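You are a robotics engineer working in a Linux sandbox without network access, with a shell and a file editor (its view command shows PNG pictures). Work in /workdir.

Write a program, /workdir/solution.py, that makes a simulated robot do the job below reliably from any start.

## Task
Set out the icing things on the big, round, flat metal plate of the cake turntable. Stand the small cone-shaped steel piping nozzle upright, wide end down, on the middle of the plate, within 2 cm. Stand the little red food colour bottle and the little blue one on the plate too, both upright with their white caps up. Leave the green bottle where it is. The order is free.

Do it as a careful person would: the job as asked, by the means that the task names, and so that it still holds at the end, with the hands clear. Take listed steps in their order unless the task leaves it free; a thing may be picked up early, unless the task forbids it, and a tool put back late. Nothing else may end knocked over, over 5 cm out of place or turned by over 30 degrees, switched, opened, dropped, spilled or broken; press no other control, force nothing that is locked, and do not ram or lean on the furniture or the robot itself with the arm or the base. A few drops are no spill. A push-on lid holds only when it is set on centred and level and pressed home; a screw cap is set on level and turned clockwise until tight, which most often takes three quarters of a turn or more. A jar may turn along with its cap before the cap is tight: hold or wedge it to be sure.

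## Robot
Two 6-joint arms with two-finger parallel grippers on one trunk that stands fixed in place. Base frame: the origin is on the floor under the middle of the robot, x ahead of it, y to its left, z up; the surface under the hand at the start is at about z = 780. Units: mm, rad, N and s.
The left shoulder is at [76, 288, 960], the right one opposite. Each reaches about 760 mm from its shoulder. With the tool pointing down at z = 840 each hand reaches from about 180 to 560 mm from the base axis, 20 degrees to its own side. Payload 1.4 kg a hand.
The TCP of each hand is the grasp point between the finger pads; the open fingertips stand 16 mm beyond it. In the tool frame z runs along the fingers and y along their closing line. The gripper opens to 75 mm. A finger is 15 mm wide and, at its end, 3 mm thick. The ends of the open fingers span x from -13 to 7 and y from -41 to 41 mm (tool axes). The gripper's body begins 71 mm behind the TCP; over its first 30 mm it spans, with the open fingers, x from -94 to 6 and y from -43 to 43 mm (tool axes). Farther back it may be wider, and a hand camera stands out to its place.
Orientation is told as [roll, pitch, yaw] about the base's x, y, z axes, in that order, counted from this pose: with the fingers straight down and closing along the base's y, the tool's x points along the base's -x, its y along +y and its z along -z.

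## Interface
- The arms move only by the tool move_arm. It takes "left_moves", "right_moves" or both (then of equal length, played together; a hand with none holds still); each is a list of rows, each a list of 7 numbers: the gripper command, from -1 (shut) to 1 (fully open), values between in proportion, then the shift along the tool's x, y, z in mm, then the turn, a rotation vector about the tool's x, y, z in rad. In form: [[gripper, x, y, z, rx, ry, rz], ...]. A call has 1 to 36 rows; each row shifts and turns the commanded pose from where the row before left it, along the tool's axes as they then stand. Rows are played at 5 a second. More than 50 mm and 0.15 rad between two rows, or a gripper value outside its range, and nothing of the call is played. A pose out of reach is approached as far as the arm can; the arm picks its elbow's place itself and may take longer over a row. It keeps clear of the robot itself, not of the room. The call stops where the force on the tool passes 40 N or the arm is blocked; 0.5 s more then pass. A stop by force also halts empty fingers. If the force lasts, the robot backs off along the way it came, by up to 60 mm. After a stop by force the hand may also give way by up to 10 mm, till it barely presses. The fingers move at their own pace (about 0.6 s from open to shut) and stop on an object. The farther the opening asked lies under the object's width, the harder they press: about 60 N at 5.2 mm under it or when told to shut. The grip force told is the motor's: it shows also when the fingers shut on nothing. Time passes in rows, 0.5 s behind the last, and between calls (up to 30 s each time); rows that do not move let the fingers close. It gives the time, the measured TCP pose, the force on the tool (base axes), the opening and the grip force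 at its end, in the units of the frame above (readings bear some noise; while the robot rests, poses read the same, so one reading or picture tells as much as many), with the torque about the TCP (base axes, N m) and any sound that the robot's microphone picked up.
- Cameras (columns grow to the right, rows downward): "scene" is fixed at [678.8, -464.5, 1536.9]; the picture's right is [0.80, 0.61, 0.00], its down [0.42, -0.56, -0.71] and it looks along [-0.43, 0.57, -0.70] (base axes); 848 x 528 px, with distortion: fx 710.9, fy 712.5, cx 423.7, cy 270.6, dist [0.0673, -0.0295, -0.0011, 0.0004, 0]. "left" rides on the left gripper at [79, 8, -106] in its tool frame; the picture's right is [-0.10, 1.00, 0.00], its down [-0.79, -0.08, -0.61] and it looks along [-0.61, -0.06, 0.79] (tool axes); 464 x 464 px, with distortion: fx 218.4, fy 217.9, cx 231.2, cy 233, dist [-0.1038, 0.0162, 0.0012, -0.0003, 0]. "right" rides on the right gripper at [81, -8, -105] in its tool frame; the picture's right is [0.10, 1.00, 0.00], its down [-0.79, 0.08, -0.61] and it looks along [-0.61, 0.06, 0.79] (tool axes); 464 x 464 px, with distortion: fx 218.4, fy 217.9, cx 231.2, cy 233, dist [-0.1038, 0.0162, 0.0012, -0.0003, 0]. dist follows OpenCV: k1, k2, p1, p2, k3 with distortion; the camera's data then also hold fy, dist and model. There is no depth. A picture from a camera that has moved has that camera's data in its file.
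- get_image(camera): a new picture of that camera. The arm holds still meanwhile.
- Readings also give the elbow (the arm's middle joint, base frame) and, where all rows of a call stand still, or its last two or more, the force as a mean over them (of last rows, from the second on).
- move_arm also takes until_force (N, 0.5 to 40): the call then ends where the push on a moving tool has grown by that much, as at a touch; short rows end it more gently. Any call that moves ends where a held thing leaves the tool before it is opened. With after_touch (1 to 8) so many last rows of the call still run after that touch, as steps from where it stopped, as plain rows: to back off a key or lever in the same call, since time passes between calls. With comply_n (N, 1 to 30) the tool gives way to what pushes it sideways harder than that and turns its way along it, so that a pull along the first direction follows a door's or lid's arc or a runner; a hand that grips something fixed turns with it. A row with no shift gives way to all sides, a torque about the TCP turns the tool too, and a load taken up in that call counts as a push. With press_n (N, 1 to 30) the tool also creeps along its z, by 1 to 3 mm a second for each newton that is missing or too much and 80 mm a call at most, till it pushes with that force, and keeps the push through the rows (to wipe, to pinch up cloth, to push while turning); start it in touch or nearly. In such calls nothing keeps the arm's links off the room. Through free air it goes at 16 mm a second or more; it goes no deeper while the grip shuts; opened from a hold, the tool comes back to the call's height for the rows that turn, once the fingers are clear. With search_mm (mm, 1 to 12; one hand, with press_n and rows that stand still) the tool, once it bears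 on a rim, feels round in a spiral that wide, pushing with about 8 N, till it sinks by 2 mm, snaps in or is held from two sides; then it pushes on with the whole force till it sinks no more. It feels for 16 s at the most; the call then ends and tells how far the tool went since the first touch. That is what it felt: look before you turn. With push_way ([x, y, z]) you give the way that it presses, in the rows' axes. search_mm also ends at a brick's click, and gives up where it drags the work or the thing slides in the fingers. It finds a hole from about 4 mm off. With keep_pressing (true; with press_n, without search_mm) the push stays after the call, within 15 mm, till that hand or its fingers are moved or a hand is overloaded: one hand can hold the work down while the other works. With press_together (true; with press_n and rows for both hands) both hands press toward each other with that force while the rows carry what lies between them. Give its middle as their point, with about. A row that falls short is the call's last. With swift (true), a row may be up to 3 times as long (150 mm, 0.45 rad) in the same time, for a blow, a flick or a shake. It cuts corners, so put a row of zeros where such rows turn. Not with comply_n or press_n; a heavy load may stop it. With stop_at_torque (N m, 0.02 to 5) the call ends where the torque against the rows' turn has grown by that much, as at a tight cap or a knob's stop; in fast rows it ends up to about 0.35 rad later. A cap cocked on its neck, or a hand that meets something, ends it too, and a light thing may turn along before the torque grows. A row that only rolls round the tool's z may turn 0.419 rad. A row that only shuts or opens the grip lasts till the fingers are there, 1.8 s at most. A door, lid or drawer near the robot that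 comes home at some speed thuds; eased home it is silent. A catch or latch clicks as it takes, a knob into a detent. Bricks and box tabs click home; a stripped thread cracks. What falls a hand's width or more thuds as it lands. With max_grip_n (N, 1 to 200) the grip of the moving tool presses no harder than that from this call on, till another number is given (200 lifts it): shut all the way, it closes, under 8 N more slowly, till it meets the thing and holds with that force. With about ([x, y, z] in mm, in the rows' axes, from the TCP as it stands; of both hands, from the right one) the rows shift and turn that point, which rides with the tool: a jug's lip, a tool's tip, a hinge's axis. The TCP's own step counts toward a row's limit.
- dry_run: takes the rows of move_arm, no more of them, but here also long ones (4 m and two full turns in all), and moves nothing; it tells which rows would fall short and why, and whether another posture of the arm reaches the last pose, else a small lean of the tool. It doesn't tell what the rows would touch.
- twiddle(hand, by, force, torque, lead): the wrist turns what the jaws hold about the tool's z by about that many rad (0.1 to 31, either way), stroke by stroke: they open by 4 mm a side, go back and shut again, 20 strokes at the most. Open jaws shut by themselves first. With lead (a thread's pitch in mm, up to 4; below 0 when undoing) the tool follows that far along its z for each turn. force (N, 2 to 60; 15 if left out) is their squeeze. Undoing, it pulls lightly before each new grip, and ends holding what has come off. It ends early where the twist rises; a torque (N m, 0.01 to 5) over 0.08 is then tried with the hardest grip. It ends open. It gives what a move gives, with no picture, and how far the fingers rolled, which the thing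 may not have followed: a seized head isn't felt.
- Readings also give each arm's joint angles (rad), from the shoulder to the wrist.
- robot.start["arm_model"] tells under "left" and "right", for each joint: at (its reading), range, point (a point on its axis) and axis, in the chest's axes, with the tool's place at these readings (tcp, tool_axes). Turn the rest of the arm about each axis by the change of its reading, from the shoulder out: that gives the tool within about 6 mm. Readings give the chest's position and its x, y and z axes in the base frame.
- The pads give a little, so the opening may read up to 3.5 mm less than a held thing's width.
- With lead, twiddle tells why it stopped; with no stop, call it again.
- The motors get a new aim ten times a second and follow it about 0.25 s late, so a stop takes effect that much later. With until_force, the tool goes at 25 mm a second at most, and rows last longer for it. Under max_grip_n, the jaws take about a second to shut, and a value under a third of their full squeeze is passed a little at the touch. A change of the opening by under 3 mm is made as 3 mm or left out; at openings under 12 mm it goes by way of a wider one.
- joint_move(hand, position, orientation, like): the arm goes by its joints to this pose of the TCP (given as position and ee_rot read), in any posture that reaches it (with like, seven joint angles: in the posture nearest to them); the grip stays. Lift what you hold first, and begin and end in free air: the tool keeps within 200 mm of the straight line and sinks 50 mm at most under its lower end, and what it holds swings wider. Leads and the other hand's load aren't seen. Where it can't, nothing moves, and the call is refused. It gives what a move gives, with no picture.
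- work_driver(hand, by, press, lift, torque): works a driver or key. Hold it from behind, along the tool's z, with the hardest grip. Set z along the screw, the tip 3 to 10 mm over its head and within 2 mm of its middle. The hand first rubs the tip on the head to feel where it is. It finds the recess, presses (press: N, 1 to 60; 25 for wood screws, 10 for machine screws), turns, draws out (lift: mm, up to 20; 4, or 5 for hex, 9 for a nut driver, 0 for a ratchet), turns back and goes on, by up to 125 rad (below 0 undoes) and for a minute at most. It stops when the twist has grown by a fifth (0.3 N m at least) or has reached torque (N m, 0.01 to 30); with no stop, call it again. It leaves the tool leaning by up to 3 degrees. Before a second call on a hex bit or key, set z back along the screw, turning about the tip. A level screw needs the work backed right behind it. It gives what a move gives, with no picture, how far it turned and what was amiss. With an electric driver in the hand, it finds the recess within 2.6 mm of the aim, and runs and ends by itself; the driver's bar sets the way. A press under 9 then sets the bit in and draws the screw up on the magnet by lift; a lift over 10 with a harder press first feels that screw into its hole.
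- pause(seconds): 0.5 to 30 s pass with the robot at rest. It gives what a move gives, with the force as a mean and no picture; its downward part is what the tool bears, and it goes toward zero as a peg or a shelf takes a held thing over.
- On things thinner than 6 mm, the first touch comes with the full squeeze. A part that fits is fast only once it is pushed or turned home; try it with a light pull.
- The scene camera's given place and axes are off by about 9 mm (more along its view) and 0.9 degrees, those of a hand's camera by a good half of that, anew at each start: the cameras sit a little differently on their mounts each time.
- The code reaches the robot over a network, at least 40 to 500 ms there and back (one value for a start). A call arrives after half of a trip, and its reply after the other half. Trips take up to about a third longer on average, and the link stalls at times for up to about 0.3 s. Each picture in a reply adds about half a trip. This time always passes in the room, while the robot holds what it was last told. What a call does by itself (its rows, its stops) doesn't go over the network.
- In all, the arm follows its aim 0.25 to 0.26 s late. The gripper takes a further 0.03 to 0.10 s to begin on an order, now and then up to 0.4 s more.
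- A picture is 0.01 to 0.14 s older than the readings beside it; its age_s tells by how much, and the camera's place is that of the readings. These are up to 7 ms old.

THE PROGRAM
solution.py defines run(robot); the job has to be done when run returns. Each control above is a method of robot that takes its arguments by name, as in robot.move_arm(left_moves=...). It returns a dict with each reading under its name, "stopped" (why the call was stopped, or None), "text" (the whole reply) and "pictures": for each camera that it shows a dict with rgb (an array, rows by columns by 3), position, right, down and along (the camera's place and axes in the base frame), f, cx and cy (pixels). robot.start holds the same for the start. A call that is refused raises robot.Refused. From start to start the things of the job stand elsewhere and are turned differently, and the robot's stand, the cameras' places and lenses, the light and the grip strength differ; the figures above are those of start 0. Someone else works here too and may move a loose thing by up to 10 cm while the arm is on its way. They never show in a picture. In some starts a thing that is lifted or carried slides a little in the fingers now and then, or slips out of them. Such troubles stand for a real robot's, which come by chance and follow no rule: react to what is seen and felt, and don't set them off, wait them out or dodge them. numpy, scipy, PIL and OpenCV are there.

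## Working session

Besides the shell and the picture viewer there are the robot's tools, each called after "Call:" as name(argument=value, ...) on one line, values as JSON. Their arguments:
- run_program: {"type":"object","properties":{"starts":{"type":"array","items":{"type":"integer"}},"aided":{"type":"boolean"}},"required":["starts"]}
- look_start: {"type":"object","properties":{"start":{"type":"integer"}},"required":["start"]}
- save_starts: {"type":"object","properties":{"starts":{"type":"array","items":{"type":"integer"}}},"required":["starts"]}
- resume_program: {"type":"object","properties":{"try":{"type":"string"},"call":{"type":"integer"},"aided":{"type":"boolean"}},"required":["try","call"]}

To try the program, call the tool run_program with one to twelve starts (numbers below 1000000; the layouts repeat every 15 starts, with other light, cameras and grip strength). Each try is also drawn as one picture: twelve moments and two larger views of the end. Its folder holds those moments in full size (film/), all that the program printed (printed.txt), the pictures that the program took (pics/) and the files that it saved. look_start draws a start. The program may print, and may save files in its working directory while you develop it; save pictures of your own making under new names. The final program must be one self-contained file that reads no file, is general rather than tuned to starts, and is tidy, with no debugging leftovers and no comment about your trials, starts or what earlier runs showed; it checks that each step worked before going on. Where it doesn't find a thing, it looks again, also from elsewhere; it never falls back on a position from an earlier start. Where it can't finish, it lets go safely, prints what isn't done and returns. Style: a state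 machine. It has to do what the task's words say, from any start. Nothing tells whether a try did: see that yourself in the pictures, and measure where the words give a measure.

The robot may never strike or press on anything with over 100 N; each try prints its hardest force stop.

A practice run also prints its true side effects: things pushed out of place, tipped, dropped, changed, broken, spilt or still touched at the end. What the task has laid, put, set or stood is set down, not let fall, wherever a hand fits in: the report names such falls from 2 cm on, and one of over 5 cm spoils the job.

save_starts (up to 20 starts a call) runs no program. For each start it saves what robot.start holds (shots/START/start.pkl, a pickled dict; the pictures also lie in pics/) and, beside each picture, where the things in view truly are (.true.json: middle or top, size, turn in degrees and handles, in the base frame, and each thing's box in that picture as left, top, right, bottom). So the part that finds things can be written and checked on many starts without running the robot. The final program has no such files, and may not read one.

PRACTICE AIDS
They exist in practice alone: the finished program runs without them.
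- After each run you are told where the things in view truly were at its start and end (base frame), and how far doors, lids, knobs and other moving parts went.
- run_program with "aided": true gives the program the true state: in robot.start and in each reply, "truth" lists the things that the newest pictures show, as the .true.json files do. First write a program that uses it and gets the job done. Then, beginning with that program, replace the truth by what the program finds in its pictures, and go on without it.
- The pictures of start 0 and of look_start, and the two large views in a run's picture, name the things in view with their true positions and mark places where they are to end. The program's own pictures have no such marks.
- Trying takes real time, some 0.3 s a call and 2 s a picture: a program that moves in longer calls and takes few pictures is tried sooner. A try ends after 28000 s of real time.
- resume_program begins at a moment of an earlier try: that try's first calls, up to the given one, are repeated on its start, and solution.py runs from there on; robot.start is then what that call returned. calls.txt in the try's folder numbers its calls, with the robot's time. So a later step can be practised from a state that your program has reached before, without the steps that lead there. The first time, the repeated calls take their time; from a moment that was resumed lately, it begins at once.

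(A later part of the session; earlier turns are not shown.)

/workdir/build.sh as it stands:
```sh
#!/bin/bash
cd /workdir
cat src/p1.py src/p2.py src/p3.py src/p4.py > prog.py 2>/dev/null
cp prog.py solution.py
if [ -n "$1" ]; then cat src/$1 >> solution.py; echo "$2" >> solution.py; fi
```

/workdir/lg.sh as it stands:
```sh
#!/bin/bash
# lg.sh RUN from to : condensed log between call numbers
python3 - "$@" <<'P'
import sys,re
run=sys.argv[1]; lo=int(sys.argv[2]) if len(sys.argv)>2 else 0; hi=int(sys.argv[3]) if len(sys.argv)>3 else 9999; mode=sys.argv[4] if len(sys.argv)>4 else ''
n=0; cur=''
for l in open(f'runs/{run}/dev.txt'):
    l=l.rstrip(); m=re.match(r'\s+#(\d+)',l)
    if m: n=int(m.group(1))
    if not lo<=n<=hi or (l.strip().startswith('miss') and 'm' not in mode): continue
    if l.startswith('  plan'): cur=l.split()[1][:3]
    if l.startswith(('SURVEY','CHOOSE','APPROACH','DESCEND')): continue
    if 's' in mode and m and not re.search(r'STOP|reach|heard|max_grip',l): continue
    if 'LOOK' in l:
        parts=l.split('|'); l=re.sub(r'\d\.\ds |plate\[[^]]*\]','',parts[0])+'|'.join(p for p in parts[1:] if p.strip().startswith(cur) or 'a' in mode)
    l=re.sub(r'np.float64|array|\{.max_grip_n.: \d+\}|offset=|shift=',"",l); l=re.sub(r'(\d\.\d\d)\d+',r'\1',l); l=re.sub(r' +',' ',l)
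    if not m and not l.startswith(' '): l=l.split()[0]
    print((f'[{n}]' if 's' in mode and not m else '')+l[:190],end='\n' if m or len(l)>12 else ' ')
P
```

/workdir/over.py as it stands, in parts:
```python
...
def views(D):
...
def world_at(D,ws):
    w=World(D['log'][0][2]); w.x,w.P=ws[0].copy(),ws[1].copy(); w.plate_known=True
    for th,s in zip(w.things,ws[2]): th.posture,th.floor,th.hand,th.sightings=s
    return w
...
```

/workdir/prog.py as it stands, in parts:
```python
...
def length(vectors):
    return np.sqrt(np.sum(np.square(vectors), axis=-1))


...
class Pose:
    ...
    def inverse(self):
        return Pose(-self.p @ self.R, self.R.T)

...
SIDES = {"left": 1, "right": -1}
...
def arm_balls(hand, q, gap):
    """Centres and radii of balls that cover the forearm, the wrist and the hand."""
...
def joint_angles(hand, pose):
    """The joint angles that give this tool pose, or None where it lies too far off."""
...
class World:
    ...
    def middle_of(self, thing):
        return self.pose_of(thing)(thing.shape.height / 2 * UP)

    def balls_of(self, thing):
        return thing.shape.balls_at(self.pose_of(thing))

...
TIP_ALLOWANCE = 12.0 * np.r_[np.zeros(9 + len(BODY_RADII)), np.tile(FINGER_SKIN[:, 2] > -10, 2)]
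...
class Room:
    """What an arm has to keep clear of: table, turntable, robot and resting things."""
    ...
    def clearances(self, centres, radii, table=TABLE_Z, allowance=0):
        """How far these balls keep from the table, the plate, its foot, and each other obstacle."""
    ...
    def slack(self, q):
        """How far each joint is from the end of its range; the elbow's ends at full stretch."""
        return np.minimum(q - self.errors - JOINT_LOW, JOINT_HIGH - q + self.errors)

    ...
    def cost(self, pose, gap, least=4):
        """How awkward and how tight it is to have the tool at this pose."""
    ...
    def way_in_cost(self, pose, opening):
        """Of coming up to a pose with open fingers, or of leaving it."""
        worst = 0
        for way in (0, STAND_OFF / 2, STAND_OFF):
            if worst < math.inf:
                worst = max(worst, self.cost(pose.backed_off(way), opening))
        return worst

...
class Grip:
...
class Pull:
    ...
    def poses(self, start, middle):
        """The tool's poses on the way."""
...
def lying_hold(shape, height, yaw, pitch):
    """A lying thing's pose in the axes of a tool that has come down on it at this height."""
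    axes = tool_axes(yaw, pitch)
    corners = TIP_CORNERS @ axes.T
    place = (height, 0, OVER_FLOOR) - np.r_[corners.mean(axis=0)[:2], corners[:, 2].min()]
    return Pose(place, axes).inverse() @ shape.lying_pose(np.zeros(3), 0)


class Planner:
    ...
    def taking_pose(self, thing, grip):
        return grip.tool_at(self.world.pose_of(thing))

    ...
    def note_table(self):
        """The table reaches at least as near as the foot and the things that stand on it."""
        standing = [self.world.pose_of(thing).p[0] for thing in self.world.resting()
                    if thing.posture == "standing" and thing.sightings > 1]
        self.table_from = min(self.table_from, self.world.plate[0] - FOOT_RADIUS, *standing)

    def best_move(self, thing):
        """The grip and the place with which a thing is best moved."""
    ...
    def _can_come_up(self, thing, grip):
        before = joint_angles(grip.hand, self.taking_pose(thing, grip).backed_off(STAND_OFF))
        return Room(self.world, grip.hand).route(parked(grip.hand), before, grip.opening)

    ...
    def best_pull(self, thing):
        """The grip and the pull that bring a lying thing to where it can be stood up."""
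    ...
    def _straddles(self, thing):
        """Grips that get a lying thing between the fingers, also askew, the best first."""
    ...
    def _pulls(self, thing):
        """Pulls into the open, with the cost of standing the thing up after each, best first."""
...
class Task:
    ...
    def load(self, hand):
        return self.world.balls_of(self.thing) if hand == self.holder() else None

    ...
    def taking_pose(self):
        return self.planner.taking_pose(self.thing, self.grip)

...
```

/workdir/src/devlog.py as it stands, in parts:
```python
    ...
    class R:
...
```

Call:
run_program(starts=[61,62,64,68,69,70,71,73], aided=true)

```text
start 61: the program ran to its end; ended at 239 s after 107 calls; force stops 0; side effects: piping nozzle tipped; piping nozzle was dropped, not set down; piping nozzle was let fall 10 cm into its place; picture: runs/024_start61/film.png
truly, at the start (base frame, mm): piping nozzle middle [410.0, 34.0, 801.0], turned -93.0 degrees; cake turntable plate top top [520.0, -4.0, 874.0], turned 90.0 degrees; food colour bottle middle [428.0, -283.0, 817.0], turned -106.0 degrees; food colour bottle middle [640.0, -187.0, 817.0], turned -83.0 degrees; cake turntable plate middle [520.0, -4.0, 868.0], turned to -0.0 degrees (shut 0.0, open 360.0); dumpling wrapper press middle [545.0, 450.0, 808.0], turned -90.0 degrees; cake turntable middle [520.0, -4.0, 820.0], turned -90.0 degrees; dumpling wrapper press lever middle [691.0, 450.0, 948.0], turned to 100.0 degrees (shut 0.0, open 100.0)
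truly, at the end (base frame, mm): piping nozzle middle [430.0, -50.0, 787.0], turned -137.0 degrees; cake turntable plate top top [520.0, -4.0, 874.0], turned 87.0 degrees; food colour bottle middle [519.0, 70.0, 911.0], turned -65.0 degrees; food colour bottle middle [586.0, -33.0, 911.0], turned -83.0 degrees; oil dish middle [420.0, -510.0, 798.0], turned 90.0 degrees; dumpling wrapper press middle [545.0, 450.0, 808.0], turned -90.0 degrees; small baking tin middle [640.0, -510.0, 787.0], turned 90.0 degrees; dumpling wrapper press lever middle [691.0, 450.0, 948.0], turned to 100.0 degrees (shut 0.0, open 100.0)
truly, parts that move: cake turntable plate turns from 0 (shut) to 360 (open) degrees: -0 at the start, -8 to -0 on the way, -2.7 at the end; dumpling wrapper press lever turns from 0 (shut) to 100 (open) degrees: 100 at the start, 100 to 100 on the way, 100 at the end; table drawer eight slides from 0 (shut) to 270 (open) mm: 0 at the start, 0 to 0 on the way, 0 at the end; table drawer nine slides from 0 (shut) to 270 (open) mm: 0 at the start, 0 to 0 on the way, 0 at the end; table drawer seven slides from 0 (shut) to 270 (open) mm: 0 at the start, 0 to 0 on the way, 0 at the end; butane stove cartridge lever slides from 0 (shut) to 52 (open) mm: 0 at the start, 0 to 0 on the way, 0 at the end
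the piping nozzle has slipped out of the fingers
not done: the piping nozzle hasn't been stood in its place
states 47 pics 40 real 689 ['DEVDROP pip']

start 62: the program ran to its end; ended at 235 s after 123 calls; force stops 0; side effects: none; picture: runs/024_start62/film.png
truly, at the start (base frame, mm): piping nozzle middle [292.0, 110.0, 801.0], turned -44.0 degrees; cake turntable plate top top [470.0, 53.0, 874.0], turned 90.0 degrees; food colour bottle middle [356.0, -90.0, 817.0], turned 143.0 degrees; food colour bottle middle [420.0, -188.0, 817.0], turned -165.0 degrees; cake turntable plate middle [470.0, 53.0, 868.0], turned to -0.0 degrees (shut 0.0, open 360.0); cake turntable middle [470.0, 53.0, 820.0], turned -90.0 degrees; dumpling wrapper press middle [495.0, 500.0, 808.0], turned -90.0 degrees; dumpling wrapper press lever middle [641.0, 500.0, 948.0], turned to 100.0 degrees (shut 0.0, open 100.0); oil dish middle [370.0, -460.0, 798.0], turned 90.0 degrees
truly, at the end (base frame, mm): piping nozzle middle [473.0, 52.0, 895.0], turned -59.0 degrees; cake turntable plate top top [470.0, 53.0, 874.0], turned 88.0 degrees; food colour bottle middle [414.0, 26.0, 911.0], turned 125.0 degrees; food colour bottle middle [534.0, 17.0, 911.0], turned -153.0 degrees; oil dish middle [370.0, -460.0, 798.0], turned 90.0 degrees; dumpling wrapper press middle [495.0, 500.0, 808.0], turned -90.0 degrees; dumpling wrapper press lever middle [641.0, 500.0, 948.0], turned to 100.0 degrees (shut 0.0, open 100.0); small baking tin middle [590.0, -460.0, 787.0], turned 90.0 degrees; cake turntable plate middle [470.0, 53.0, 868.0], turned to -2.1 degrees (shut 0.0, open 360.0); cake turntable middle [470.0, 53.0, 820.0], turned -90.0 degrees
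truly, parts that move: cake turntable plate turns from 0 (shut) to 360 (open) degrees: -0 at the start, -2.5 to -0 on the way, -2.1 at the end; dumpling wrapper press lever turns from 0 (shut) to 100 (open) degrees: 100 at the start, 100 to 100 on the way, 100 at the end
the piping nozzle has slipped out of the fingers
states 51 pics 36 real 616 ['DEVDROP pip']

start 64: the program ran to its end; ended at 169 s after 94 calls; force stops 0; side effects: none; picture: runs/024_start64/film.png
truly, at the start (base frame, mm): piping nozzle middle [333.0, 144.0, 801.0], turned -73.0 degrees; cake turntable plate top top [470.0, 232.0, 874.0], turned 90.0 degrees; food colour bottle middle [342.0, 216.0, 817.0], turned 110.0 degrees; food colour bottle middle [554.0, -6.0, 817.0], turned -51.0 degrees; oil dish middle [370.0, -410.0, 798.0], turned 90.0 degrees; cake turntable plate middle [470.0, 232.0, 868.0], turned to -0.0 degrees (shut 0.0, open 360.0); small baking tin middle [590.0, -410.0, 787.0], turned 90.0 degrees; cake turntable middle [470.0, 232.0, 820.0], turned -90.0 degrees; pastry brush middle [750.0, -250.0, 785.0], turned 90.0 degrees; food colour bottle middle [650.0, -8.0, 817.0], turned 90.0 degrees; dumpling wrapper press middle [495.0, 550.0, 808.0], turned -90.0 degrees
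truly, at the end (base frame, mm): piping nozzle middle [471.0, 232.0, 895.0], turned 48.0 degrees; cake turntable plate top top [470.0, 232.0, 874.0], turned 90.0 degrees; food colour bottle middle [413.0, 203.0, 911.0], turned 123.0 degrees; food colour bottle middle [534.0, 196.0, 911.0], turned -68.0 degrees; oil dish middle [370.0, -410.0, 798.0], turned 90.0 degrees; cake turntable plate middle [470.0, 232.0, 868.0], turned to 0.2 degrees (shut 0.0, open 360.0); cake turntable middle [470.0, 232.0, 820.0], turned -90.0 degrees; dumpling wrapper press middle [495.0, 550.0, 808.0], turned -90.0 degrees; small baking tin middle [590.0, -410.0, 787.0], turned 90.0 degrees; dumpling wrapper press lever middle [641.0, 550.0, 948.0], turned to 100.0 degrees (shut 0.0, open 100.0)
truly, parts that move: cake turntable plate turns from 0 (shut) to 360 (open) degrees: -0 at the start, -1.2 to 0.2 on the way, 0.2 at the end; dumpling wrapper press lever turns from 0 (shut) to 100 (open) degrees: 100 at the start, 100 to 100 on the way, 100 at the end
the piping nozzle has slipped out of the fingers
states 45 pics 31 real 482 ['DEVDROP pip']

start 68: the program ran to its end; ended at 186 s after 119 calls; force stops 0; side effects: none; picture: runs/024_start68/film.png
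truly, at the start (base frame, mm): piping nozzle middle [499.0, -31.0, 801.0], turned 7.0 degrees; cake turntable plate top top [643.0, 100.0, 874.0], turned 90.0 degrees; food colour bottle middle [439.0, -146.0, 817.0], turned 174.0 degrees; food colour bottle middle [632.0, -161.0, 817.0], turned -107.0 degrees; oil dish middle [470.0, -460.0, 798.0], turned 90.0 degrees; cake turntable plate middle [643.0, 100.0, 868.0], turned to -0.0 degrees (shut 0.0, open 360.0); dumpling wrapper press middle [595.0, 500.0, 808.0], turned -90.0 degrees
truly, at the end (base frame, mm): piping nozzle middle [649.0, 98.0, 895.0], turned -9.0 degrees; cake turntable plate top top [643.0, 100.0, 874.0], turned 95.0 degrees; food colour bottle middle [587.0, 68.0, 911.0], turned 99.0 degrees; food colour bottle middle [645.0, 34.0, 911.0], turned -70.0 degrees; oil dish middle [470.0, -460.0, 798.0], turned 90.0 degrees; dumpling wrapper press middle [595.0, 500.0, 808.0], turned -90.0 degrees; table drawer nine middle [553.0, 447.0, 671.0], slid to 0.0 (shut 0.0, open 270.0); table drawer seven middle [553.0, -367.0, 671.0], slid to 0.0 (shut 0.0, open 270.0)
truly, parts that move: cake turntable plate turns from 0 (shut) to 360 (open) degrees: -0 at the start, -0 to 5 on the way, 4.6 at the end; dumpling wrapper press lever turns from 0 (shut) to 100 (open) degrees: 100 at the start, 100 to 100 on the way, 100 at the end; table drawer nine slides from 0 (shut) to 270 (open) mm: 0 at the start, 0 to 0 on the way, 0 at the end; table drawer seven slides from 0 (shut) to 270 (open) mm: 0 at the start, 0 to 0 on the way, 0 at the end
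the piping nozzle has slipped out of the fingers
the red bottle has slipped out of the fingers
states 49 pics 35 real 502 ['DEVDROP pip', 'DEVDROP red', 'red lying']

start 69: the program ran to its end; ended at 246 s after 139 calls; force stops 0; side effects: none; picture: runs/024_start69/film.png
truly, at the start (base frame, mm): piping nozzle middle [367.0, 219.0, 801.0], turned 114.0 degrees; cake turntable plate top top [488.0, 150.0, 874.0], turned 90.0 degrees; food colour bottle middle [357.0, -109.0, 817.0], turned -117.0 degrees; food colour bottle middle [453.0, -46.0, 817.0], turned -151.0 degrees; oil dish middle [420.0, -410.0, 798.0], turned 90.0 degrees; small baking tin middle [640.0, -410.0, 787.0], turned 90.0 degrees; food colour bottle middle [668.0, -90.0, 817.0], turned 90.0 degrees; dumpling wrapper press middle [545.0, 550.0, 808.0], turned -90.0 degrees; pastry brush middle [800.0, -250.0, 785.0], turned 90.0 degrees
truly, at the end (base frame, mm): piping nozzle middle [490.0, 150.0, 895.0], turned 9.0 degrees; cake turntable plate top top [488.0, 150.0, 874.0], turned 89.0 degrees; food colour bottle middle [426.0, 143.0, 911.0], turned -71.0 degrees; food colour bottle middle [493.0, 86.0, 911.0], turned -124.0 degrees; oil dish middle [420.0, -410.0, 798.0], turned 90.0 degrees; cake turntable plate middle [488.0, 150.0, 868.0], turned to -1.2 degrees (shut 0.0, open 360.0); dumpling wrapper press middle [545.0, 550.0, 808.0], turned -90.0 degrees; cake turntable middle [488.0, 150.0, 820.0], turned -90.0 degrees; small baking tin middle [640.0, -410.0, 787.0], turned 90.0 degrees
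truly, parts that move: cake turntable plate turns from 0 (shut) to 360 (open) degrees: -0 at the start, -10.1 to 0.4 on the way, -1.2 at the end; table drawer eight slides from 0 (shut) to 270 (open) mm: 0 at the start, 0 to 0 on the way, 0 at the end; table drawer seven slides from 0 (shut) to 270 (open) mm: 0 at the start, 0 to 0 on the way, 0 at the end; dumpling wrapper press lever turns from 0 (shut) to 100 (open) degrees: 100 at the start, 100 to 100 on the way, 100 at the end
the piping nozzle has slipped out of the fingers
CARRY: stopped in row 19 (left hand): the held thing left the tool; the commanded pose is now the measured one
the piping nozzle has slipped out of the fingers
states 61 pics 44 real 673 ['DEVDROP pip', 'pip pull', 'pip lying']

start 70: the program ran to its end; ended at 167 s after 99 calls; force stops 0; side effects: none; picture: runs/024_start70/film.png
truly, at the start (base frame, mm): piping nozzle middle [423.0, 9.0, 801.0], turned -144.0 degrees; cake turntable plate top top [570.0, 25.0, 874.0], turned 90.0 degrees; food colour bottle middle [376.0, -97.0, 817.0], turned -160.0 degrees; food colour bottle middle [594.0, -257.0, 817.0], turned -37.0 degrees; cake turntable plate middle [570.0, 25.0, 868.0], turned to -0.0 degrees (shut 0.0, open 360.0); dumpling wrapper press middle [595.0, 500.0, 808.0], turned -90.0 degrees; cake turntable middle [570.0, 25.0, 820.0], turned -90.0 degrees
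truly, at the end (base frame, mm): piping nozzle middle [572.0, 26.0, 895.0], turned -111.0 degrees; cake turntable plate top top [570.0, 25.0, 874.0], turned 95.0 degrees; food colour bottle middle [506.0, 19.0, 911.0], turned -126.0 degrees; food colour bottle middle [573.0, -40.0, 911.0], turned 5.0 degrees; oil dish middle [470.0, -460.0, 798.0], turned 90.0 degrees; dumpling wrapper press middle [595.0, 500.0, 808.0], turned -90.0 degrees; table drawer seven middle [553.0, -367.0, 671.0], slid to 0.0 (shut 0.0, open 270.0)
truly, parts that move: cake turntable plate turns from 0 (shut) to 360 (open) degrees: -0 at the start, -0.1 to 4.6 on the way, 4.5 at the end; table drawer seven slides from 0 (shut) to 270 (open) mm: 0 at the start, 0 to 0 on the way, 0 at the end; table drawer eight slides from 0 (shut) to 270 (open) mm: 0 at the start, 0 to 0 on the way, 0 at the end; table drawer nine slides from 0 (shut) to 270 (open) mm: 0 at the start, 0 to 0 on the way, 0 at the end
the piping nozzle has slipped out of the fingers
states 42 pics 30 real 445 ['DEVDROP pip']

start 71: the program ran to its end; ended at 174 s after 98 calls; force stops 0; side effects: food colour tipped; food colour was dropped, not set down; food colour bottle was let fall 12 cm into its place; picture: runs/024_start71/film.png
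truly, at the start (base frame, mm): piping nozzle middle [362.0, 39.0, 801.0], turned 23.0 degrees; cake turntable plate top top [570.0, 90.0, 874.0], turned 90.0 degrees; food colour bottle middle [416.0, -92.0, 817.0], turned -165.0 degrees; food colour bottle middle [757.0, -106.0, 817.0], turned -169.0 degrees; oil dish middle [470.0, -410.0, 798.0], turned 90.0 degrees; cake turntable plate middle [570.0, 90.0, 868.0], turned to -0.0 degrees (shut 0.0, open 360.0); cake turntable middle [570.0, 90.0, 820.0], turned -90.0 degrees; small baking tin middle [690.0, -410.0, 787.0], turned 90.0 degrees; dumpling wrapper press middle [595.0, 550.0, 808.0], turned -90.0 degrees; food colour bottle middle [750.0, -150.0, 817.0], turned 90.0 degrees; dumpling wrapper press lever middle [741.0, 550.0, 948.0], turned to 100.0 degrees (shut 0.0, open 100.0)
truly, at the end (base frame, mm): piping nozzle middle [574.0, 88.0, 895.0], turned 42.0 degrees; cake turntable plate top top [570.0, 90.0, 874.0], turned 99.0 degrees; food colour bottle middle [507.0, 86.0, 911.0], turned -141.0 degrees; food colour bottle middle [817.0, -97.0, 793.0], turned -99.0 degrees; oil dish middle [470.0, -410.0, 798.0], turned 90.0 degrees; dumpling wrapper press middle [595.0, 550.0, 808.0], turned -90.0 degrees; cake turntable plate middle [570.0, 90.0, 868.0], turned to 8.7 degrees (shut 0.0, open 360.0); table drawer seven middle [553.0, -317.0, 671.0], slid to 0.0 (shut 0.0, open 270.0)
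truly, parts that move: cake turntable plate turns from 0 (shut) to 360 (open) degrees: -0 at the start, -0 to 8.7 on the way, 8.7 at the end; dumpling wrapper press lever turns from 0 (shut) to 100 (open) degrees: 100 at the start, 100 to 100 on the way, 100 at the end; butane stove cartridge lever slides from 0 (shut) to 52 (open) mm: 0 at the start, 0 to 0 on the way, 0 at the end; table drawer seven slides from 0 (shut) to 270 (open) mm: 0 at the start, 0 to 0 on the way, 0 at the end
the piping nozzle has slipped out of the fingers
the blue bottle has slipped out of the fingers
not done: the blue bottle hasn't been stood in its place
states 44 pics 33 real 472 ['DEVDROP pip', 'DEVDROP blu']

start 73: the program ran to its end; ended at 184 s after 110 calls; force stops 0; side effects: none; picture: runs/024_start73/film.png
truly, at the start (base frame, mm): piping nozzle middle [343.0, 215.0, 801.0], turned 75.0 degrees; cake turntable plate top top [520.0, 189.0, 874.0], turned 90.0 degrees; food colour bottle middle [373.0, 7.0, 817.0], turned -151.0 degrees; food colour bottle middle [676.0, -103.0, 817.0], turned -59.0 degrees; oil dish middle [420.0, -410.0, 798.0], turned 90.0 degrees; cake turntable plate middle [520.0, 189.0, 868.0], turned to -0.0 degrees (shut 0.0, open 360.0); small baking tin middle [640.0, -410.0, 787.0], turned 90.0 degrees; cake turntable middle [520.0, 189.0, 820.0], turned -90.0 degrees; food colour bottle middle [700.0, -51.0, 817.0], turned 90.0 degrees; pastry brush middle [800.0, -250.0, 785.0], turned 90.0 degrees
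truly, at the end (base frame, mm): piping nozzle middle [521.0, 189.0, 895.0], turned 113.0 degrees; cake turntable plate top top [520.0, 189.0, 874.0], turned 96.0 degrees; food colour bottle middle [464.0, 150.0, 911.0], turned -106.0 degrees; food colour bottle middle [557.0, 135.0, 911.0], turned -12.0 degrees; oil dish middle [420.0, -410.0, 798.0], turned 90.0 degrees; cake turntable plate middle [520.0, 189.0, 868.0], turned to 6.2 degrees (shut 0.0, open 360.0); dumpling wrapper press middle [545.0, 550.0, 808.0], turned -90.0 degrees; cake turntable middle [520.0, 189.0, 820.0], turned -90.0 degrees; small baking tin middle [640.0, -410.0, 787.0], turned 90.0 degrees; dumpling wrapper press lever middle [691.0, 550.0, 948.0], turned to 100.0 degrees (shut 0.0, open 100.0)
truly, parts that move: cake turntable plate turns from 0 (shut) to 360 (open) degrees: -0 at the start, -0 to 6.2 on the way, 6.2 at the end; table drawer eight slides from 0 (shut) to 270 (open) mm: 0 at the start, 0 to 0 on the way, 0 at the end; table drawer nine slides from 0 (shut) to 270 (open) mm: 0 at the start, 0 to 0 on the way, 0 at the end; table drawer seven slides from 0 (shut) to 270 (open) mm: 0 at the start, 0 to 0 on the way, 0 at the end; dumpling wrapper press lever turns from 0 (shut) to 100 (open) degrees: 100 at the start, 100 to 100 on the way, 100 at the end; butane stove cartridge lever slides from 0 (shut) to 52 (open) mm: 0 at the start, 0 to 0 on the way, 0 at the end
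the piping nozzle has slipped out of the fingers
states 48 pics 35 real 499 ['DEVDROP pip']
```

```bash
cd /workdir; grep -n "plan\|left the tool" runs/024_start69/dev.txt | cut -c1-130; n=$(grep "left the tool" runs/024_start69/dev.txt | head -1 | sed 's/ *#\([0-9]*\).*/\1/'); ./lg.sh 024_start69 $((n-14)) $((n+8)) | cut -c1-150; echo; ./lg.sh 024_start61 12 52 | cut -c1-130
```

```text
6:  plan piping nozzle standing left h16 op50 pitch -0.60 spin 114 -> Place(offset=array([0., 0., 0.]), yaw=np.float64(1.466076571
44:  plan piping nozzle standing left h16 op50 pitch 0.80 spin 318 -> Place(offset=array([0., 0., 0.]), yaw=np.float64(5.864306286
66:  #31 t59 l rows19 g-1.00  pos[474.1 155.5 930.9] F[-1.1  1.2  1. ] gap0.3 gf0.1 STOP stopped in row 19 (left hand): the held t
68:  PRINT CARRY: stopped in row 19 (left hand): the held thing left the tool; the commanded pose is now the measured one
77:  plan piping nozzle lying left h12 op75.0 pitch 0.40 spin 0 -> Pull(shift=array([-31.8, -31.8,   0. ]), turn=np.float64(1.0471
114:  plan piping nozzle lying left h20 op50 pitch -0.60 spin 0 -> Place(offset=array([0., 0., 0.]), yaw=np.float64(5.864306286700
164:  plan red bottle standing left h28 op56 pitch 0.40 spin 306 -> Place(offset=array([-68.,   0.,   0.]), yaw=np.float64(6.07374
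206:  plan blue bottle standing right h28 op56 pitch 0.70 spin 48 -> Place(offset=array([ -0., -68.,   0.]), yaw=np.float64(0.8377
228:  plan blue bottle standing right h28 op56 pitch 0.80 spin 24 -> Place(offset=array([ -0., -68.,   0.]), yaw=np.float64(0.8377
 #17 t31 l rows2 g0.33 pos[347.2 232. 892.1] F[-0.8 -0.8 0. ] gap50.2 gf0.0
 #18 LOOK left [0.91, 0.69] err[0.3 2.1] pip+1 st [347.3 232.3 0. ] err[0.3 2.3 0.2] tilt0
 #19 LOOK scene [0.95, 0.74, 0.74, 0.69, 0.74] err[0.3 2.1] red+4 st [ 356.6 -108.8 0. ] err[-0.4 0.2 0. ] tilt0 | blu+5 st [453.1 -45.9 0. ] err[0.1 
 plan piping nozzle standing left h16 op50 pitch 0.80 spin 318 -> Place(([0., 0., 0.]), yaw=(5.86))
 #20 t44 l rows34 g0.33 pos[317.3 254.7 933.3] F[ 2.1 1.2 -0.9] gap50.2 gf0.0
 #21 LOOK left [0.81, 0.82, 0.57, 0.73] err[0.7 1.8] pip+3 st [347.5 231.7 0. ] err[0.5 1.7 0.2] tilt0
 #22 t46 l rows8 g0.33 pos[317.8 253. 830.8] F[ 0.1 -0.1 2.6] gap50.2 gf0.0
 #23 LOOK left [0.87, 0.64, 0.59, 0.79] err[1. 1.7] pip+4 st [348.1 231.8 0. ] err[1.1 1.8 0.2] tilt0
ALIGN  #24 t48 l rows4 g0.33 pos[332.1 241.6 812.4] F[-3.3 0.4 1.9] gap50.2 gf0.0
 #25 t49 l rows3 g0.33 pos[343.9 232.1 799.9] F[-1.9 0. 2.3] gap50.2 gf0.1
 #26 t50 l rows1 g0.33 pos[344.1 233.2 799.7] F[-1.4 0.1 0. ] gap50.2 gf0.0
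 #27 LOOK left [0.66, 0.56, 0.79] err[1.3 1.6] pip+5 st [348.4 231.9 0. ] err[1.4 1.9 0.2] tilt0
GRASP  #28 t53 l rows2 g-1.00 pos[345.3 232.6 800.3] F[-0.7 0.9 1.6] gap18.8 gf17.3
 #29 t54 l rows2 g-1.00 pos[344.1 233.3 812.4] F[-0.2 0.4 -3.1] gap18.8 gf17.4 T[345. 232. 814.] 3
CARRY  #30 LOOK scene [0.95, 0.75, 0.75, 0.69] err[1.3 1.6] pip-5 he [ 10.8 17.9 -134. ]
 #31 t59 l rows19 g-1.00 pos[474.1 155.5 930.9] F[-1.1 1.2 1. ] gap0.3 gf0.1 STOP stopped in row 19 (left hand): the held thing left the tool; the com
 PRINT CARRY: stopped in row 19 (left hand): the held thing left the tool; the commanded pose is now the measured one
RECOVER  #32 t60 l rows1 g-1.00 pos[474.1 156. 931. ] F[0.1 0.3 0.8] gap0.3 gf0.1 T[455. 176. 881.] 100
 PRINT the piping nozzle has slipped out of the fingers
 #33 t61 l rows2 g0.33 pos[474.1 156. 931. ] F[-0.3 0.1 0. ] gap50.2 gf0.0
 #34 LOOK left [0.86, 0.9] err[1.4 1.7] pip+1 ly [437.4 170.9 21. ] err[2. 2.4 0.3] tilt100
 #35 LOOK scene [0.93, 0.75, 0.71, 0.78] err[1.6 1.6] pip+2 ly [437.2 170.6 20.7] err[1.8 2. 0.3] tilt100
 plan piping nozzle lying left h12 op75.0 pitch 0.40 spin 0 -> Pull(([-31.8, -31.8, 0. ]), turn=(1.04))
 #36 t72 l rows12 g0.33 pos[430.4 162.8 963. ] F[-5.8 3.3 -2.6] gap50.2 gf0.1
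 #37 LOOK left [0.9, 0.79, 0.89, 0.87] err[1.6 1.7] pip+3 ly [437.3 170.5 20.9] err[1.8 2. 0.3] tilt100
 #38 t74 l rows3 g1.00 pos[429. 164.5 932.8] F[ 0.6 -0.3 2.7] gap74.9 gf0.0
 #39 LOOK left [0.95, 0.91, 0.89, 0.88] err[1.6 1.7] pip+4 ly [437.3 170.4 21. ] err[1.9 1.9 0.3] tilt100
ALIGN 

 #12 LOOK left [0.85, 0.77] err[ 4. -6.5] pip-3 st [414. 29.6 0. ]
ALIGN  #13 t39 r rows4 g0.33 pos[392.2 49. 819.9] F[ 0.7 3.9 -0.6] gap49.9 gf0.1
 #14 t40 r rows3 g0.33 pos[403.3 47. 806.3] F[-0.7 0.1 1.6] gap49.9 gf0.0
 #15 t41 r rows1 g0.33 pos[402.9 47.1 806.9] F[ 0.3 2.4 -0.8] gap49.9 gf0.1
 #16 LOOK right [0.97] err[ 4. -6.4] pip-3 st [413.9 29.7 0. ]
GRASP  #17 t44 r rows2 g-1.00 pos[403. 46.7 806.6] F[-1. -0.9 -0.2] gap19.6 gf16.8
 #18 t45 r rows2 g-1.00 pos[402.2 45. 820.2] F[ 2.5 3.6 -1.8] gap19.6 gf17.1 T[409. 30. 814.] 0
CARRY  #19 LOOK scene [0.91, 0.72, 0.75, 0.72] err[ 4.1 -6.4] red+6 st [ 426. -289.4 0. ] err[-2. -6.4 0. ] tilt0 | blu+4 st [ 641
 #20 t54 r rows36 g-1.00 pos[386.1 8.5 931.2] F[-9. -8.6 -3.9] gap19.6 gf17.1 T[384. 0. 927.] 39
 #21 t55 r rows2 g-0.24 pos[389.3 10.9 931.5] F[-5.6 -4.3 -1.3] gap28.6 gf0.1 T[430. -43. 795.] 101
 #22 t58 r rows2 g-1.00 pos[391. 12.9 929.3] F[2. 2.3 1.3] gap0.0 gf18.5 T[430. -50. 787.] 100
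 DEV DROP RECOVER  #23 t58 r rows1 g-1.00 pos[389.9 12.8 929.5] F[-2.5 -3.5 -1.9] gap0.0 gf18.1 T[430. -50. 787.] 100
 PRINT the piping nozzle has slipped out of the fingers
 #24 t60 r rows2 g0.33 pos[391. 13.6 932. ] F[-3.9 -3.8 -1.3] gap49.9 gf0.0
 #25 LOOK right [0.86] err[ 3. -7.4] pip-0 None
 #26 LOOK scene [0.89, 0.71, 0.75, 0.72] err[ 3. -7.3] red+7 st [ 424.5 -290.2 0. ] err[-3.5 -7.2 0. ] tilt0 | blu+5 st [ 639.7 -1
 #27 t65 r rows6 g0.33 pos[366.6 -73.2 922.5] F[4.7 4.8 0.5] gap49.9 gf0.1
 #28 LOOK right [0.81, 0.73, 0.6] err[ 2.7 -7.6] blu+6 st [ 639.3 -198.5 0. ] err[ -0.7 -11.5 0. ] tilt0 | pip+1 ly [450.9 -68.3 1
 #29 t69 r rows6 g0.33 pos[ 411.6 -136.5 918.6] F[-8.2 -0.7 -2.6] gap49.9 gf0.0
 #30 LOOK right [0.82, 0.68] err[ 2.6 -7.7] blu+7 st [ 639.2 -198.5 0. ] err[ -0.8 -11.5 0. ] tilt0 | pip-0 ly [450.8 -68.3 131.6]
 #31 t74 r rows11 g0.33 pos[ 292.9 -108.5 972.9] F[3.2 2.8 1.5] gap49.9 gf0.0
 #32 LOOK right [0.76, 0.69, 0.7, 0.82, 0.42] err[ 2.3 -8.1] red+8 st [ 423.6 -290.9 0. ] err[-4.4 -7.9 0. ] tilt0 | blu+8 st [ 63
 #33 t77 r rows6 g0.33 pos[ 335.4 -160.5 972.8] F[-5.4 -0.2 -3.1] gap49.9 gf0.2
 #34 LOOK right [0.76, 0.63, 0.74, 0.86] err[ 2.4 -8.1] red+9 st [ 423.6 -290.8 0. ] err[-4.4 -7.8 0. ] tilt0 | blu+9 st [ 638.8 -
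 #35 t81 r rows11 g0.33 pos[278.3 -40.7 972.9] F[2.4 1.5 1.9] gap49.9 gf0.0
 #36 LOOK right [0.83, 0.66, 0.79] err[ 2.5 -8.1] red+10 st [ 423.7 -290.8 0. ] err[-4.3 -7.8 0. ] tilt0 | gre+9 st [ 698.3 -257.9
 #37 t86 r rows7 g0.33 pos[368.4 51.1 924.7] F[-5.3 -5.5 -1.9] gap49.9 gf0.1
 #38 LOOK right [0.81] err[ 2.4 -8.1] pip-0 None
 #39 t90 r rows8 g0.33 pos[310.1 90.3 922.7] F[0.7 5.5 1.1] gap49.9 gf0.0
 #40 LOOK right [0.83] err[ 2.4 -8.1] pip-0 None
 #41 t95 r rows10 g0.33 pos[481.1 -1.4 965.3] F[ 2.7 3.8 -0.3] gap49.9 gf0.1
 #42 LOOK right [0.83, 0.76] err[ 2.3 -8.1] blu+10 st [ 638.6 -199.1 0. ] err[ -1.4 -12.1 0. ] tilt0 | pip-0 None
 #43 t102 r rows24 g0.33 pos[ 289.3 -399.6 1013.6] F[ 4.8 -0.1 2.7] gap49.9 gf0.1
 #44 t106 l rows18 g1.00 pos[507. 165.6 918.8] F[-5.9 2.4 0.3] gap75.0 gf0.1
 #45 LOOK left [0.84, 0.67] err[ 2.7 -8.6] red+11 st [ 423.6 -291.2 0. ] err[-4.4 -8.2 0. ] tilt0 | pip-0 None
 #46 t112 l rows18 g1.00 pos[ 270. 398.7 1009.8] F[4.1 1.3 4.1] gap75.0 gf0.1
 #47 t116 r rows16 g0.33 pos[ 557.6 -198.5 924.4] F[-8.8 0.2 -1.8] gap49.9 gf0.1
 #48 LOOK right [0.86, 0.81, 0.89, 0.77] err[ 2.4 -9. ] blu+11 st [ 638.1 -200.2 0. ] err[ -1.9 -13.2 0. ] tilt0 | gre+10 st [ 697
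 #49 t124 r rows26 g0.33 pos[334.9 -2.1 919.2] F[0.8 0.2 2.5] gap49.9 gf0.1
 #50 LOOK right [0.81, 0.77] err[ 2.4 -9. ] red+12 st [ 422.7 -291.4 0. ] err[-5.3 -8.4 0. ] tilt0 | pip-0 ly [439.9 -77.3 113.9]
 #51 t131 r rows21 g0.33 pos[ 383. -201.1 968.4] F[2.1 1.8 0.9] gap49.9 gf0.1
 #52 LOOK right [0.83, 0.75, 0.75, 0.42] err[ 2.4 -8.8] red+13 st [ 422.8 -291.1 0. ] err[-5.2 -8.1 0. ] tilt0 | blu+12 st [ 638.2
```

```bash
cd /workdir && python3 over.py 024_start61 28,30,32,34,36,50,52,54 1.5 4 100,60,380,340; grep "LOOK" runs/024_start61/dev.txt | sed -n '10,30p' | sed 's/| [rbg][^|]*//g; s/plate.*err\[[^]]*\] |/|/' | cut -c1-140
```

```text
  #16 LOOK right 0.4s [0.97] | pip-3 st [413.9  29.7   0. ]
  #19 LOOK scene 0.1s [0.91, 0.72, 0.75, 0.72] | pip-3 he [-11.4  19.9 145.7]
  #25 LOOK right 2.0s [0.86] | pip-0 None 
  #26 LOOK scene 0.5s [0.89, 0.71, 0.75, 0.72] | pip-0 None 
  #28 LOOK right 1.7s [0.81, 0.73, 0.6] | pip+1 ly [450.9 -68.3 131.6] err[ 7.  -2.6  0.3] tilt100
  #30 LOOK right 2.7s [0.82, 0.68] | pip-0 ly [450.8 -68.3 131.6]
  #32 LOOK right 0.1s [0.76, 0.69, 0.7, 0.82, 0.42] | pip+1 ly [450.1 -68.2 130.3] err[ 6.6 -2.2  0.3] tilt100
  #34 LOOK right 1.3s [0.76, 0.63, 0.74, 0.86] | pip-0 ly [450.2 -68.1 130.3]
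  #36 LOOK right 1.8s [0.83, 0.66, 0.79] | pip-0 ly [450.3 -68.1 130.4]
  #38 LOOK right 2.5s [0.81] | pip-0 None 
  #40 LOOK right 1.8s [0.83] | pip-0 None 
  #42 LOOK right 1.3s [0.83, 0.76] | pip-0 None 
  #45 LOOK left 1.1s [0.84, 0.67] | pip-0 None 
  #48 LOOK right 2.0s [0.86, 0.81, 0.89, 0.77] | pip+1 ly [439.9 -77.2 113.9] err[ 1.4 -8.1  0.3] tilt100
  #50 LOOK right 1.6s [0.81, 0.77] | pip-0 ly [439.9 -77.3 113.9]
  #52 LOOK right 0.3s [0.83, 0.75, 0.75, 0.42] | pip+1 ly [439.8 -77.5 113.2] err[ 1.6 -8.3  0.3] tilt100
  #54 LOOK right 0.1s [0.82, 0.68, 0.72, 0.72, 0.53] | pip+2 ly [439.1 -77.2 113.1] err[ 0.8 -8.   0.3] tilt100
  #56 LOOK right 0.1s [0.8, 0.68, 0.51, 0.86, 0.69] | pip+3 ly [438.8 -76.9 114. ] err[ 0.2 -7.7  0.3] tilt100
  #59 LOOK right 0.2s [0.81, 0.77, 0.71, 0.73] | pip+4 ly [438.9 -76.5 114.3] err[ 0.3 -7.4  0.3] tilt100
  #63 LOOK right 0.7s [0.86, 0.87] plate[522.3 -13. ] err[ 2.3 -9. ] 
  #66 LOOK scene 0.3s [0.88, 0.76, 0.72] plate[522.3 -13. ] err[ 2.3 -9. ] 
```

View /workdir/v/o.png

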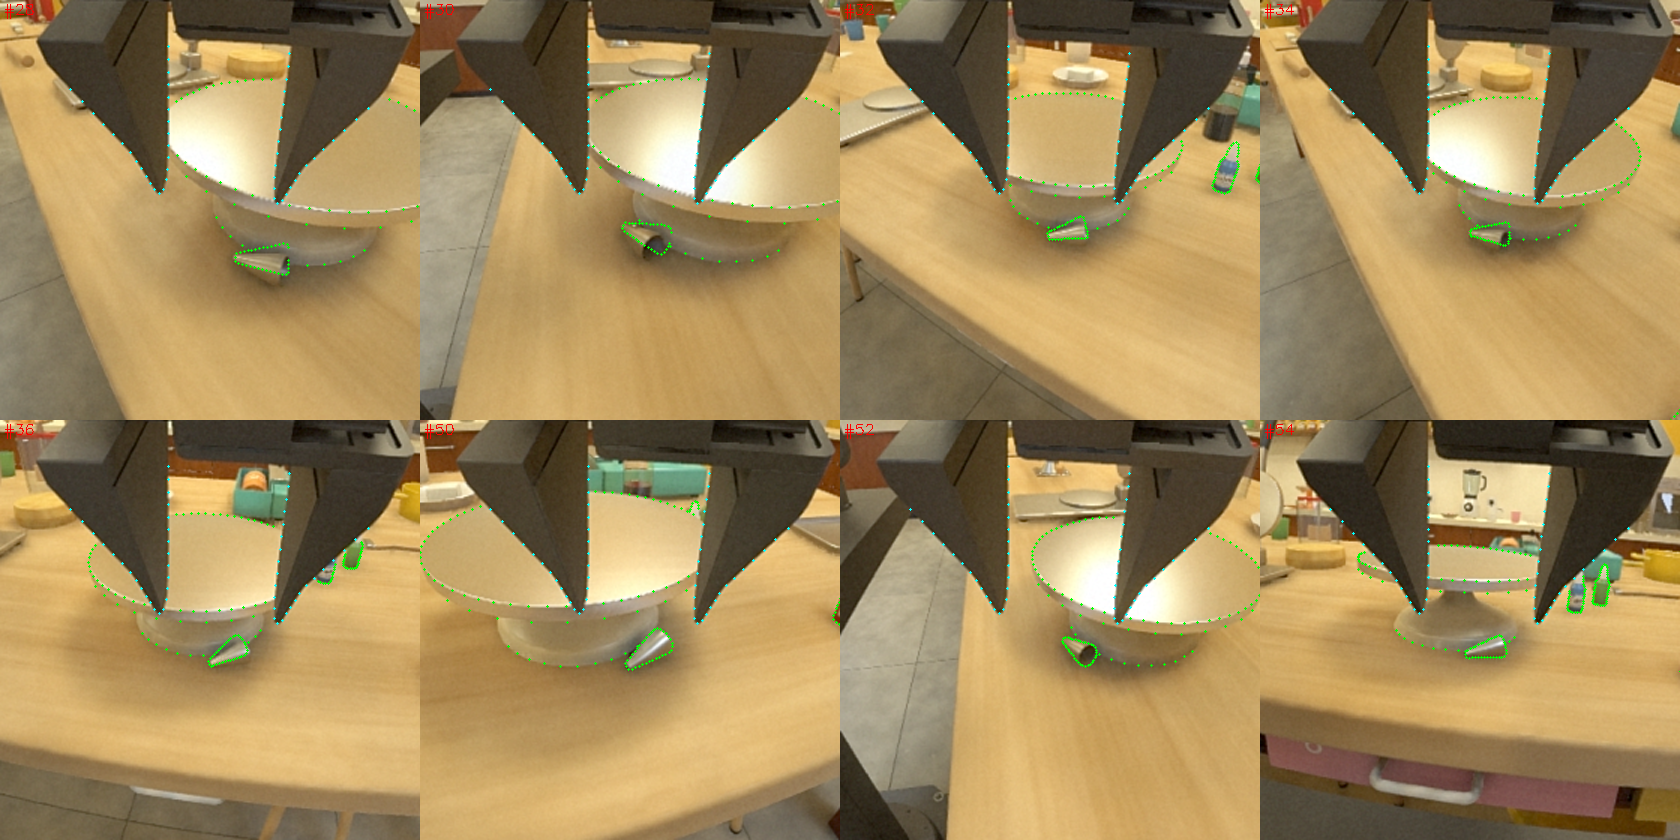

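```bash
cd /workdir && ./build.sh && cat > t_pull.py <<'E'
import sys,pickle,time,collections
from prog import *
from over import views,world_at
np.set_printoptions(suppress=True, linewidth=200, precision=1)
D=pickle.load(open(f'runs/{sys.argv[1]}/log.pkl','rb'))
ws=[v for v in views(D) if v[0]<=int(sys.argv[2])][-1][4]; w=world_at(D,ws); th=getattr(w,sys.argv[3])
p=Planner(w); p.note_table(); print(w.plate,w.middle_of(th),length((w.middle_of(th)-w.plate)[:2]),p.table_from)
t=time.time(); print(p.best_move(th),time.time()-t)
S=p._straddles(th); print(len(S),[(round(c,1),g.hand,g.opening) for c,g in S[:8]],time.time()-t)
P=p._pulls(th); print(len(P),[(round(c,1),q.shift[:2],round(q.turn,1)) for c,q in P[:8]],time.time()-t)
middle,(centres,radii)=w.middle_of(th),w.balls_of(th); C=collections.Counter()
for (_,grip),(_,pull) in itertools.product(S[:6],P[:60]):
    room,start=Room(w,grip.hand,without=th),p.taking_pose(th,grip); load=start.inverse()(centres)
    least=np.minimum(room.clearances(centres,radii)[2:]-1,10); poses=pull.poses(start,middle)
    C[room.way_in_cost(poses[-1],grip.opening)<20, all(room.cost(q,30)<math.inf for q in poses), all(np.all(room.clearances(q(load),radii)[2:]>least) for q in poses)]+=1
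print(C,[bool(p._can_come_up(th,g)) for _,g in S[:6]])
print(p.best_pull(th),time.time()-t)
E
python3 t_pull.py 024_start61 56 nozzle; grep -A3 "^CHOOSE" runs/024_start61/dev.txt | cut -c1-100 | head -30
```

```text
[522.1 -13.2 874. ] [430.2 -57.7 787.3] 102.10961240222309 422.24840398526635
(None, None) 0.07274580001831055
11 [(np.float64(12.7), 'left', np.float64(75.0)), (np.float64(13.0), 'left', np.float64(75.0)), (np.float64(13.4), 'left', np.float64(75.0)), (np.float64(14.8), 'left', np.float64(75.0)), (np.float64(15.2), 'left', np.float64(75.0)), (np.float64(15.2), 'left', np.float64(75.0)), (np.float64(15.7), 'left', np.float64(75.0)), (np.float64(16.0), 'left', np.float64(56.0))] 1.950439214706421
65 [(np.float64(12.4), array([ 134.4, -134.4]), np.float64(2.6)), (np.float64(12.4), array([  53.6, -129.3]), np.float64(3.1)), (np.float64(12.4), array([  53.6, -129.3]), np.float64(-3.1)), (np.float64(13.2), array([  72.7, -175.5]), np.float64(2.6)), (np.float64(15.6), array([  -0., -190.]), np.float64(0.0)), (np.float64(19.4), array([  -0., -140.]), np.float64(0.5)), (np.float64(19.7), array([  -0., -140.]), np.float64(-2.6)), (np.float64(19.8), array([  -0., -140.]), np.float64(1.0))] 3.8423051834106445
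Counter({(False, False, True): 270, (False, False, False): 90}) [True, True, True, True, True, True]
(None, None) 10.139420747756958
CHOOSE 
  plan piping nozzle standing right h16 op50 pitch -0.60 spin 156 -> Place(offset=array([0., 0., 0.]
APPROACH piping nozzle
  #4 t23 l rows35 g1.00  pos[ 269.9  397.4 1012.1] F[3.5 1.1 2.1] gap75.0 gf0.1    
--
CHOOSE piping nozzle
  plan red bottle standing right h28 op56 pitch 0.70 spin 0 -> Place(offset=array([ 0., 68.,  0.]), 
APPROACH red bottle
  #55 t148 r rows14 g0.33  pos[ 396.6 -281.3  916.2] F[3.7 1.1 0.8] gap49.9 gf0.0    
--
CHOOSE red bottle
  plan blue bottle standing right h28 op56 pitch 0.80 spin 24 -> Place(offset=array([ 58.9, -34. ,  
APPROACH blue bottle
  #79 t190 r rows17 g0.49  pos[ 607.9 -205.1  912.5] F[6.2 0.7 0.8] gap55.9 gf0.0    
--
CHOOSE blue bottle
CHECK blue bottle
  #105 t230 r rows6 g0.49  pos[449.6 -30.1 971. ] F[ 4.5  2.7 -0.7] gap55.9 gf0.0    
       miss [ 0.4 -1.   0.1] lag [  6. -12.   7.  -7.   1.   7.]
--
CHOOSE blue bottle
FINISH blue bottle
  #107 t239 r rows21 g0.49  pos[ 292.8 -398.6 1011.5] F[1.  0.2 0.4] gap55.9 gf0.0    
       miss [-0.8  0.6 -0.3] lag [-3. -6.  1. 10. -3. -8.]
```

```bash
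cd /workdir && cat > /tmp/dbg.py <<'E'
import sys; sys.argv=['','024_start61','56','nozzle']; sys.path.insert(0,'/workdir')
exec(open('/workdir/t_pull.py').read().split('t=time.time()')[0])
np.set_printoptions(precision=2)
print(w.x[th.slot])
for c,g in p._straddles(th):
    P=p.taking_pose(th,g); print(round(c,1),g.hand,g.opening,P.p,P.R[:,2],P.R[:,1])
for hand in SIDES:
  room=Room(w,hand)
  for yaw in (-96,-84,-72,-108):
    for pitch in (.6,.8,1.0):
        g=Grip(hand,lying_hold(th.shape,21,np.radians(yaw),pitch),0,75); P=p.taking_pose(th,g); q=joint_angles(hand,P)
        print(hand,yaw,pitch,P.R[:,2],room.slack(q),room.clearances(*arm_balls(hand,q,75),allowance=TIP_ALLOWANCE).round(),round(room.way_in_cost(P,75),1))
E
python3 /tmp/dbg.py
```

```text
[522.1 -13.2 874. ] [430.2 -57.7 787.3] 102.10961240222309 422.24840398526635
[438.75 -76.85   1.99]
12.7 left 75.0 [423.01 -61.53 800.72] [ 0.49  0.28 -0.83] [ 0.5  -0.87  0.  ]
13.0 left 75.0 [425.6  -67.36 800.72] [ 0.49  0.28 -0.83] [ 0.5  -0.87  0.  ]
13.4 left 75.0 [422.31 -59.97 800.72] [ 0.54  0.17 -0.83] [ 0.31 -0.95 -0.  ]
14.8 left 75.0 [424.9  -65.79 800.72] [ 0.54  0.17 -0.83] [ 0.31 -0.95 -0.  ]
15.2 left 75.0 [420.42 -55.71 800.72] [ 0.49  0.28 -0.83] [ 0.5  -0.87  0.  ]
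15.2 left 75.0 [419.72 -54.14 800.72] [ 0.54  0.17 -0.83] [ 0.31 -0.95 -0.  ]
15.7 left 75.0 [428.19 -73.18 800.72] [ 0.49  0.28 -0.83] [ 0.5  -0.87  0.  ]
16.0 left 56.0 [423.01 -61.53 800.72] [ 0.49  0.28 -0.83] [ 0.5  -0.87  0.  ]
16.9 left 56.0 [425.6  -67.36 800.72] [ 0.49  0.28 -0.83] [ 0.5  -0.87  0.  ]
17.1 left 56.0 [422.31 -59.97 800.72] [ 0.54  0.17 -0.83] [ 0.31 -0.95 -0.  ]
18.8 left 75.0 [427.49 -71.62 800.72] [ 0.54  0.17 -0.83] [ 0.31 -0.95 -0.  ]
left -96 0.6 [ 0.54  0.17 -0.83] [2.15 1.12 0.8  0.76 0.98 0.88] [ 15. -10.  16.  98. 172. 250. 158. 150. 185. 264.  15.] inf
left -96 0.8 [ 0.68  0.22 -0.7 ] [2.08 1.16 0.94 0.91 0.78 0.86] [ 15.  -6.  18.  90. 172. 253. 141. 146. 201. 278.  15.] inf
left -96 1.0 [ 0.8   0.26 -0.54] [2.02 1.15 1.04 1.08 0.58 0.87] [-12.  -4.  20.  88. 172. 223. 134. 145. 205. 287.  15.] inf
left -84 0.6 [ 0.49  0.28 -0.83] [2.14 1.01 0.59 0.51 0.95 0.62] [ 15. -10.  18. 110. 173. 245. 150. 144. 184. 264.  15.] inf
left -84 0.8 [ 0.62  0.36 -0.7 ] [2.07 1.01 0.64 0.55 0.74 0.56] [ 15.  -6.  20. 102. 173. 248. 130. 134. 195. 273.  15.] inf
left -84 1.0 [ 0.73  0.42 -0.54] [2.01 0.96 0.64 0.55 0.54 0.49] [-12.  -4.  22. 100. 174. 221. 121. 120. 201. 282.  15.] inf
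left -72 0.6 [ 0.42  0.38 -0.83] [2.14 0.85 0.27 0.21 0.94 0.37] [ 15. -10.  12. 126. 175. 246. 147. 132. 186. 266.  16.] inf
left -72 0.8 [ 0.53  0.48 -0.7 ] [2.07 0.74 0.12 0.08 0.75 0.26] [ 15.  -6.  14. 120. 175. 239. 118. 112. 191. 271.  16.] infTraceback (most recent call last):
  File "/tmp/dbg.py", line 12, in <module>
    print(hand,yaw,pitch,P.R[:,2],room.slack(q),room.clearances(*arm_balls(hand,q,75),allowance=TIP_ALLOWANCE).round(),round(room.way_in_cost(P,75),1))
                                  ~~~~~~~~~~^^^
  File "/workdir/prog.py", line 1108, in slack
    return np.minimum(q - self.errors - JOINT_LOW, JOINT_HIGH - q + self.errors)
                      ~~^~~~~~~~~~~~~
TypeError: unsupported operand type(s) for -: 'NoneType' and 'float'
```

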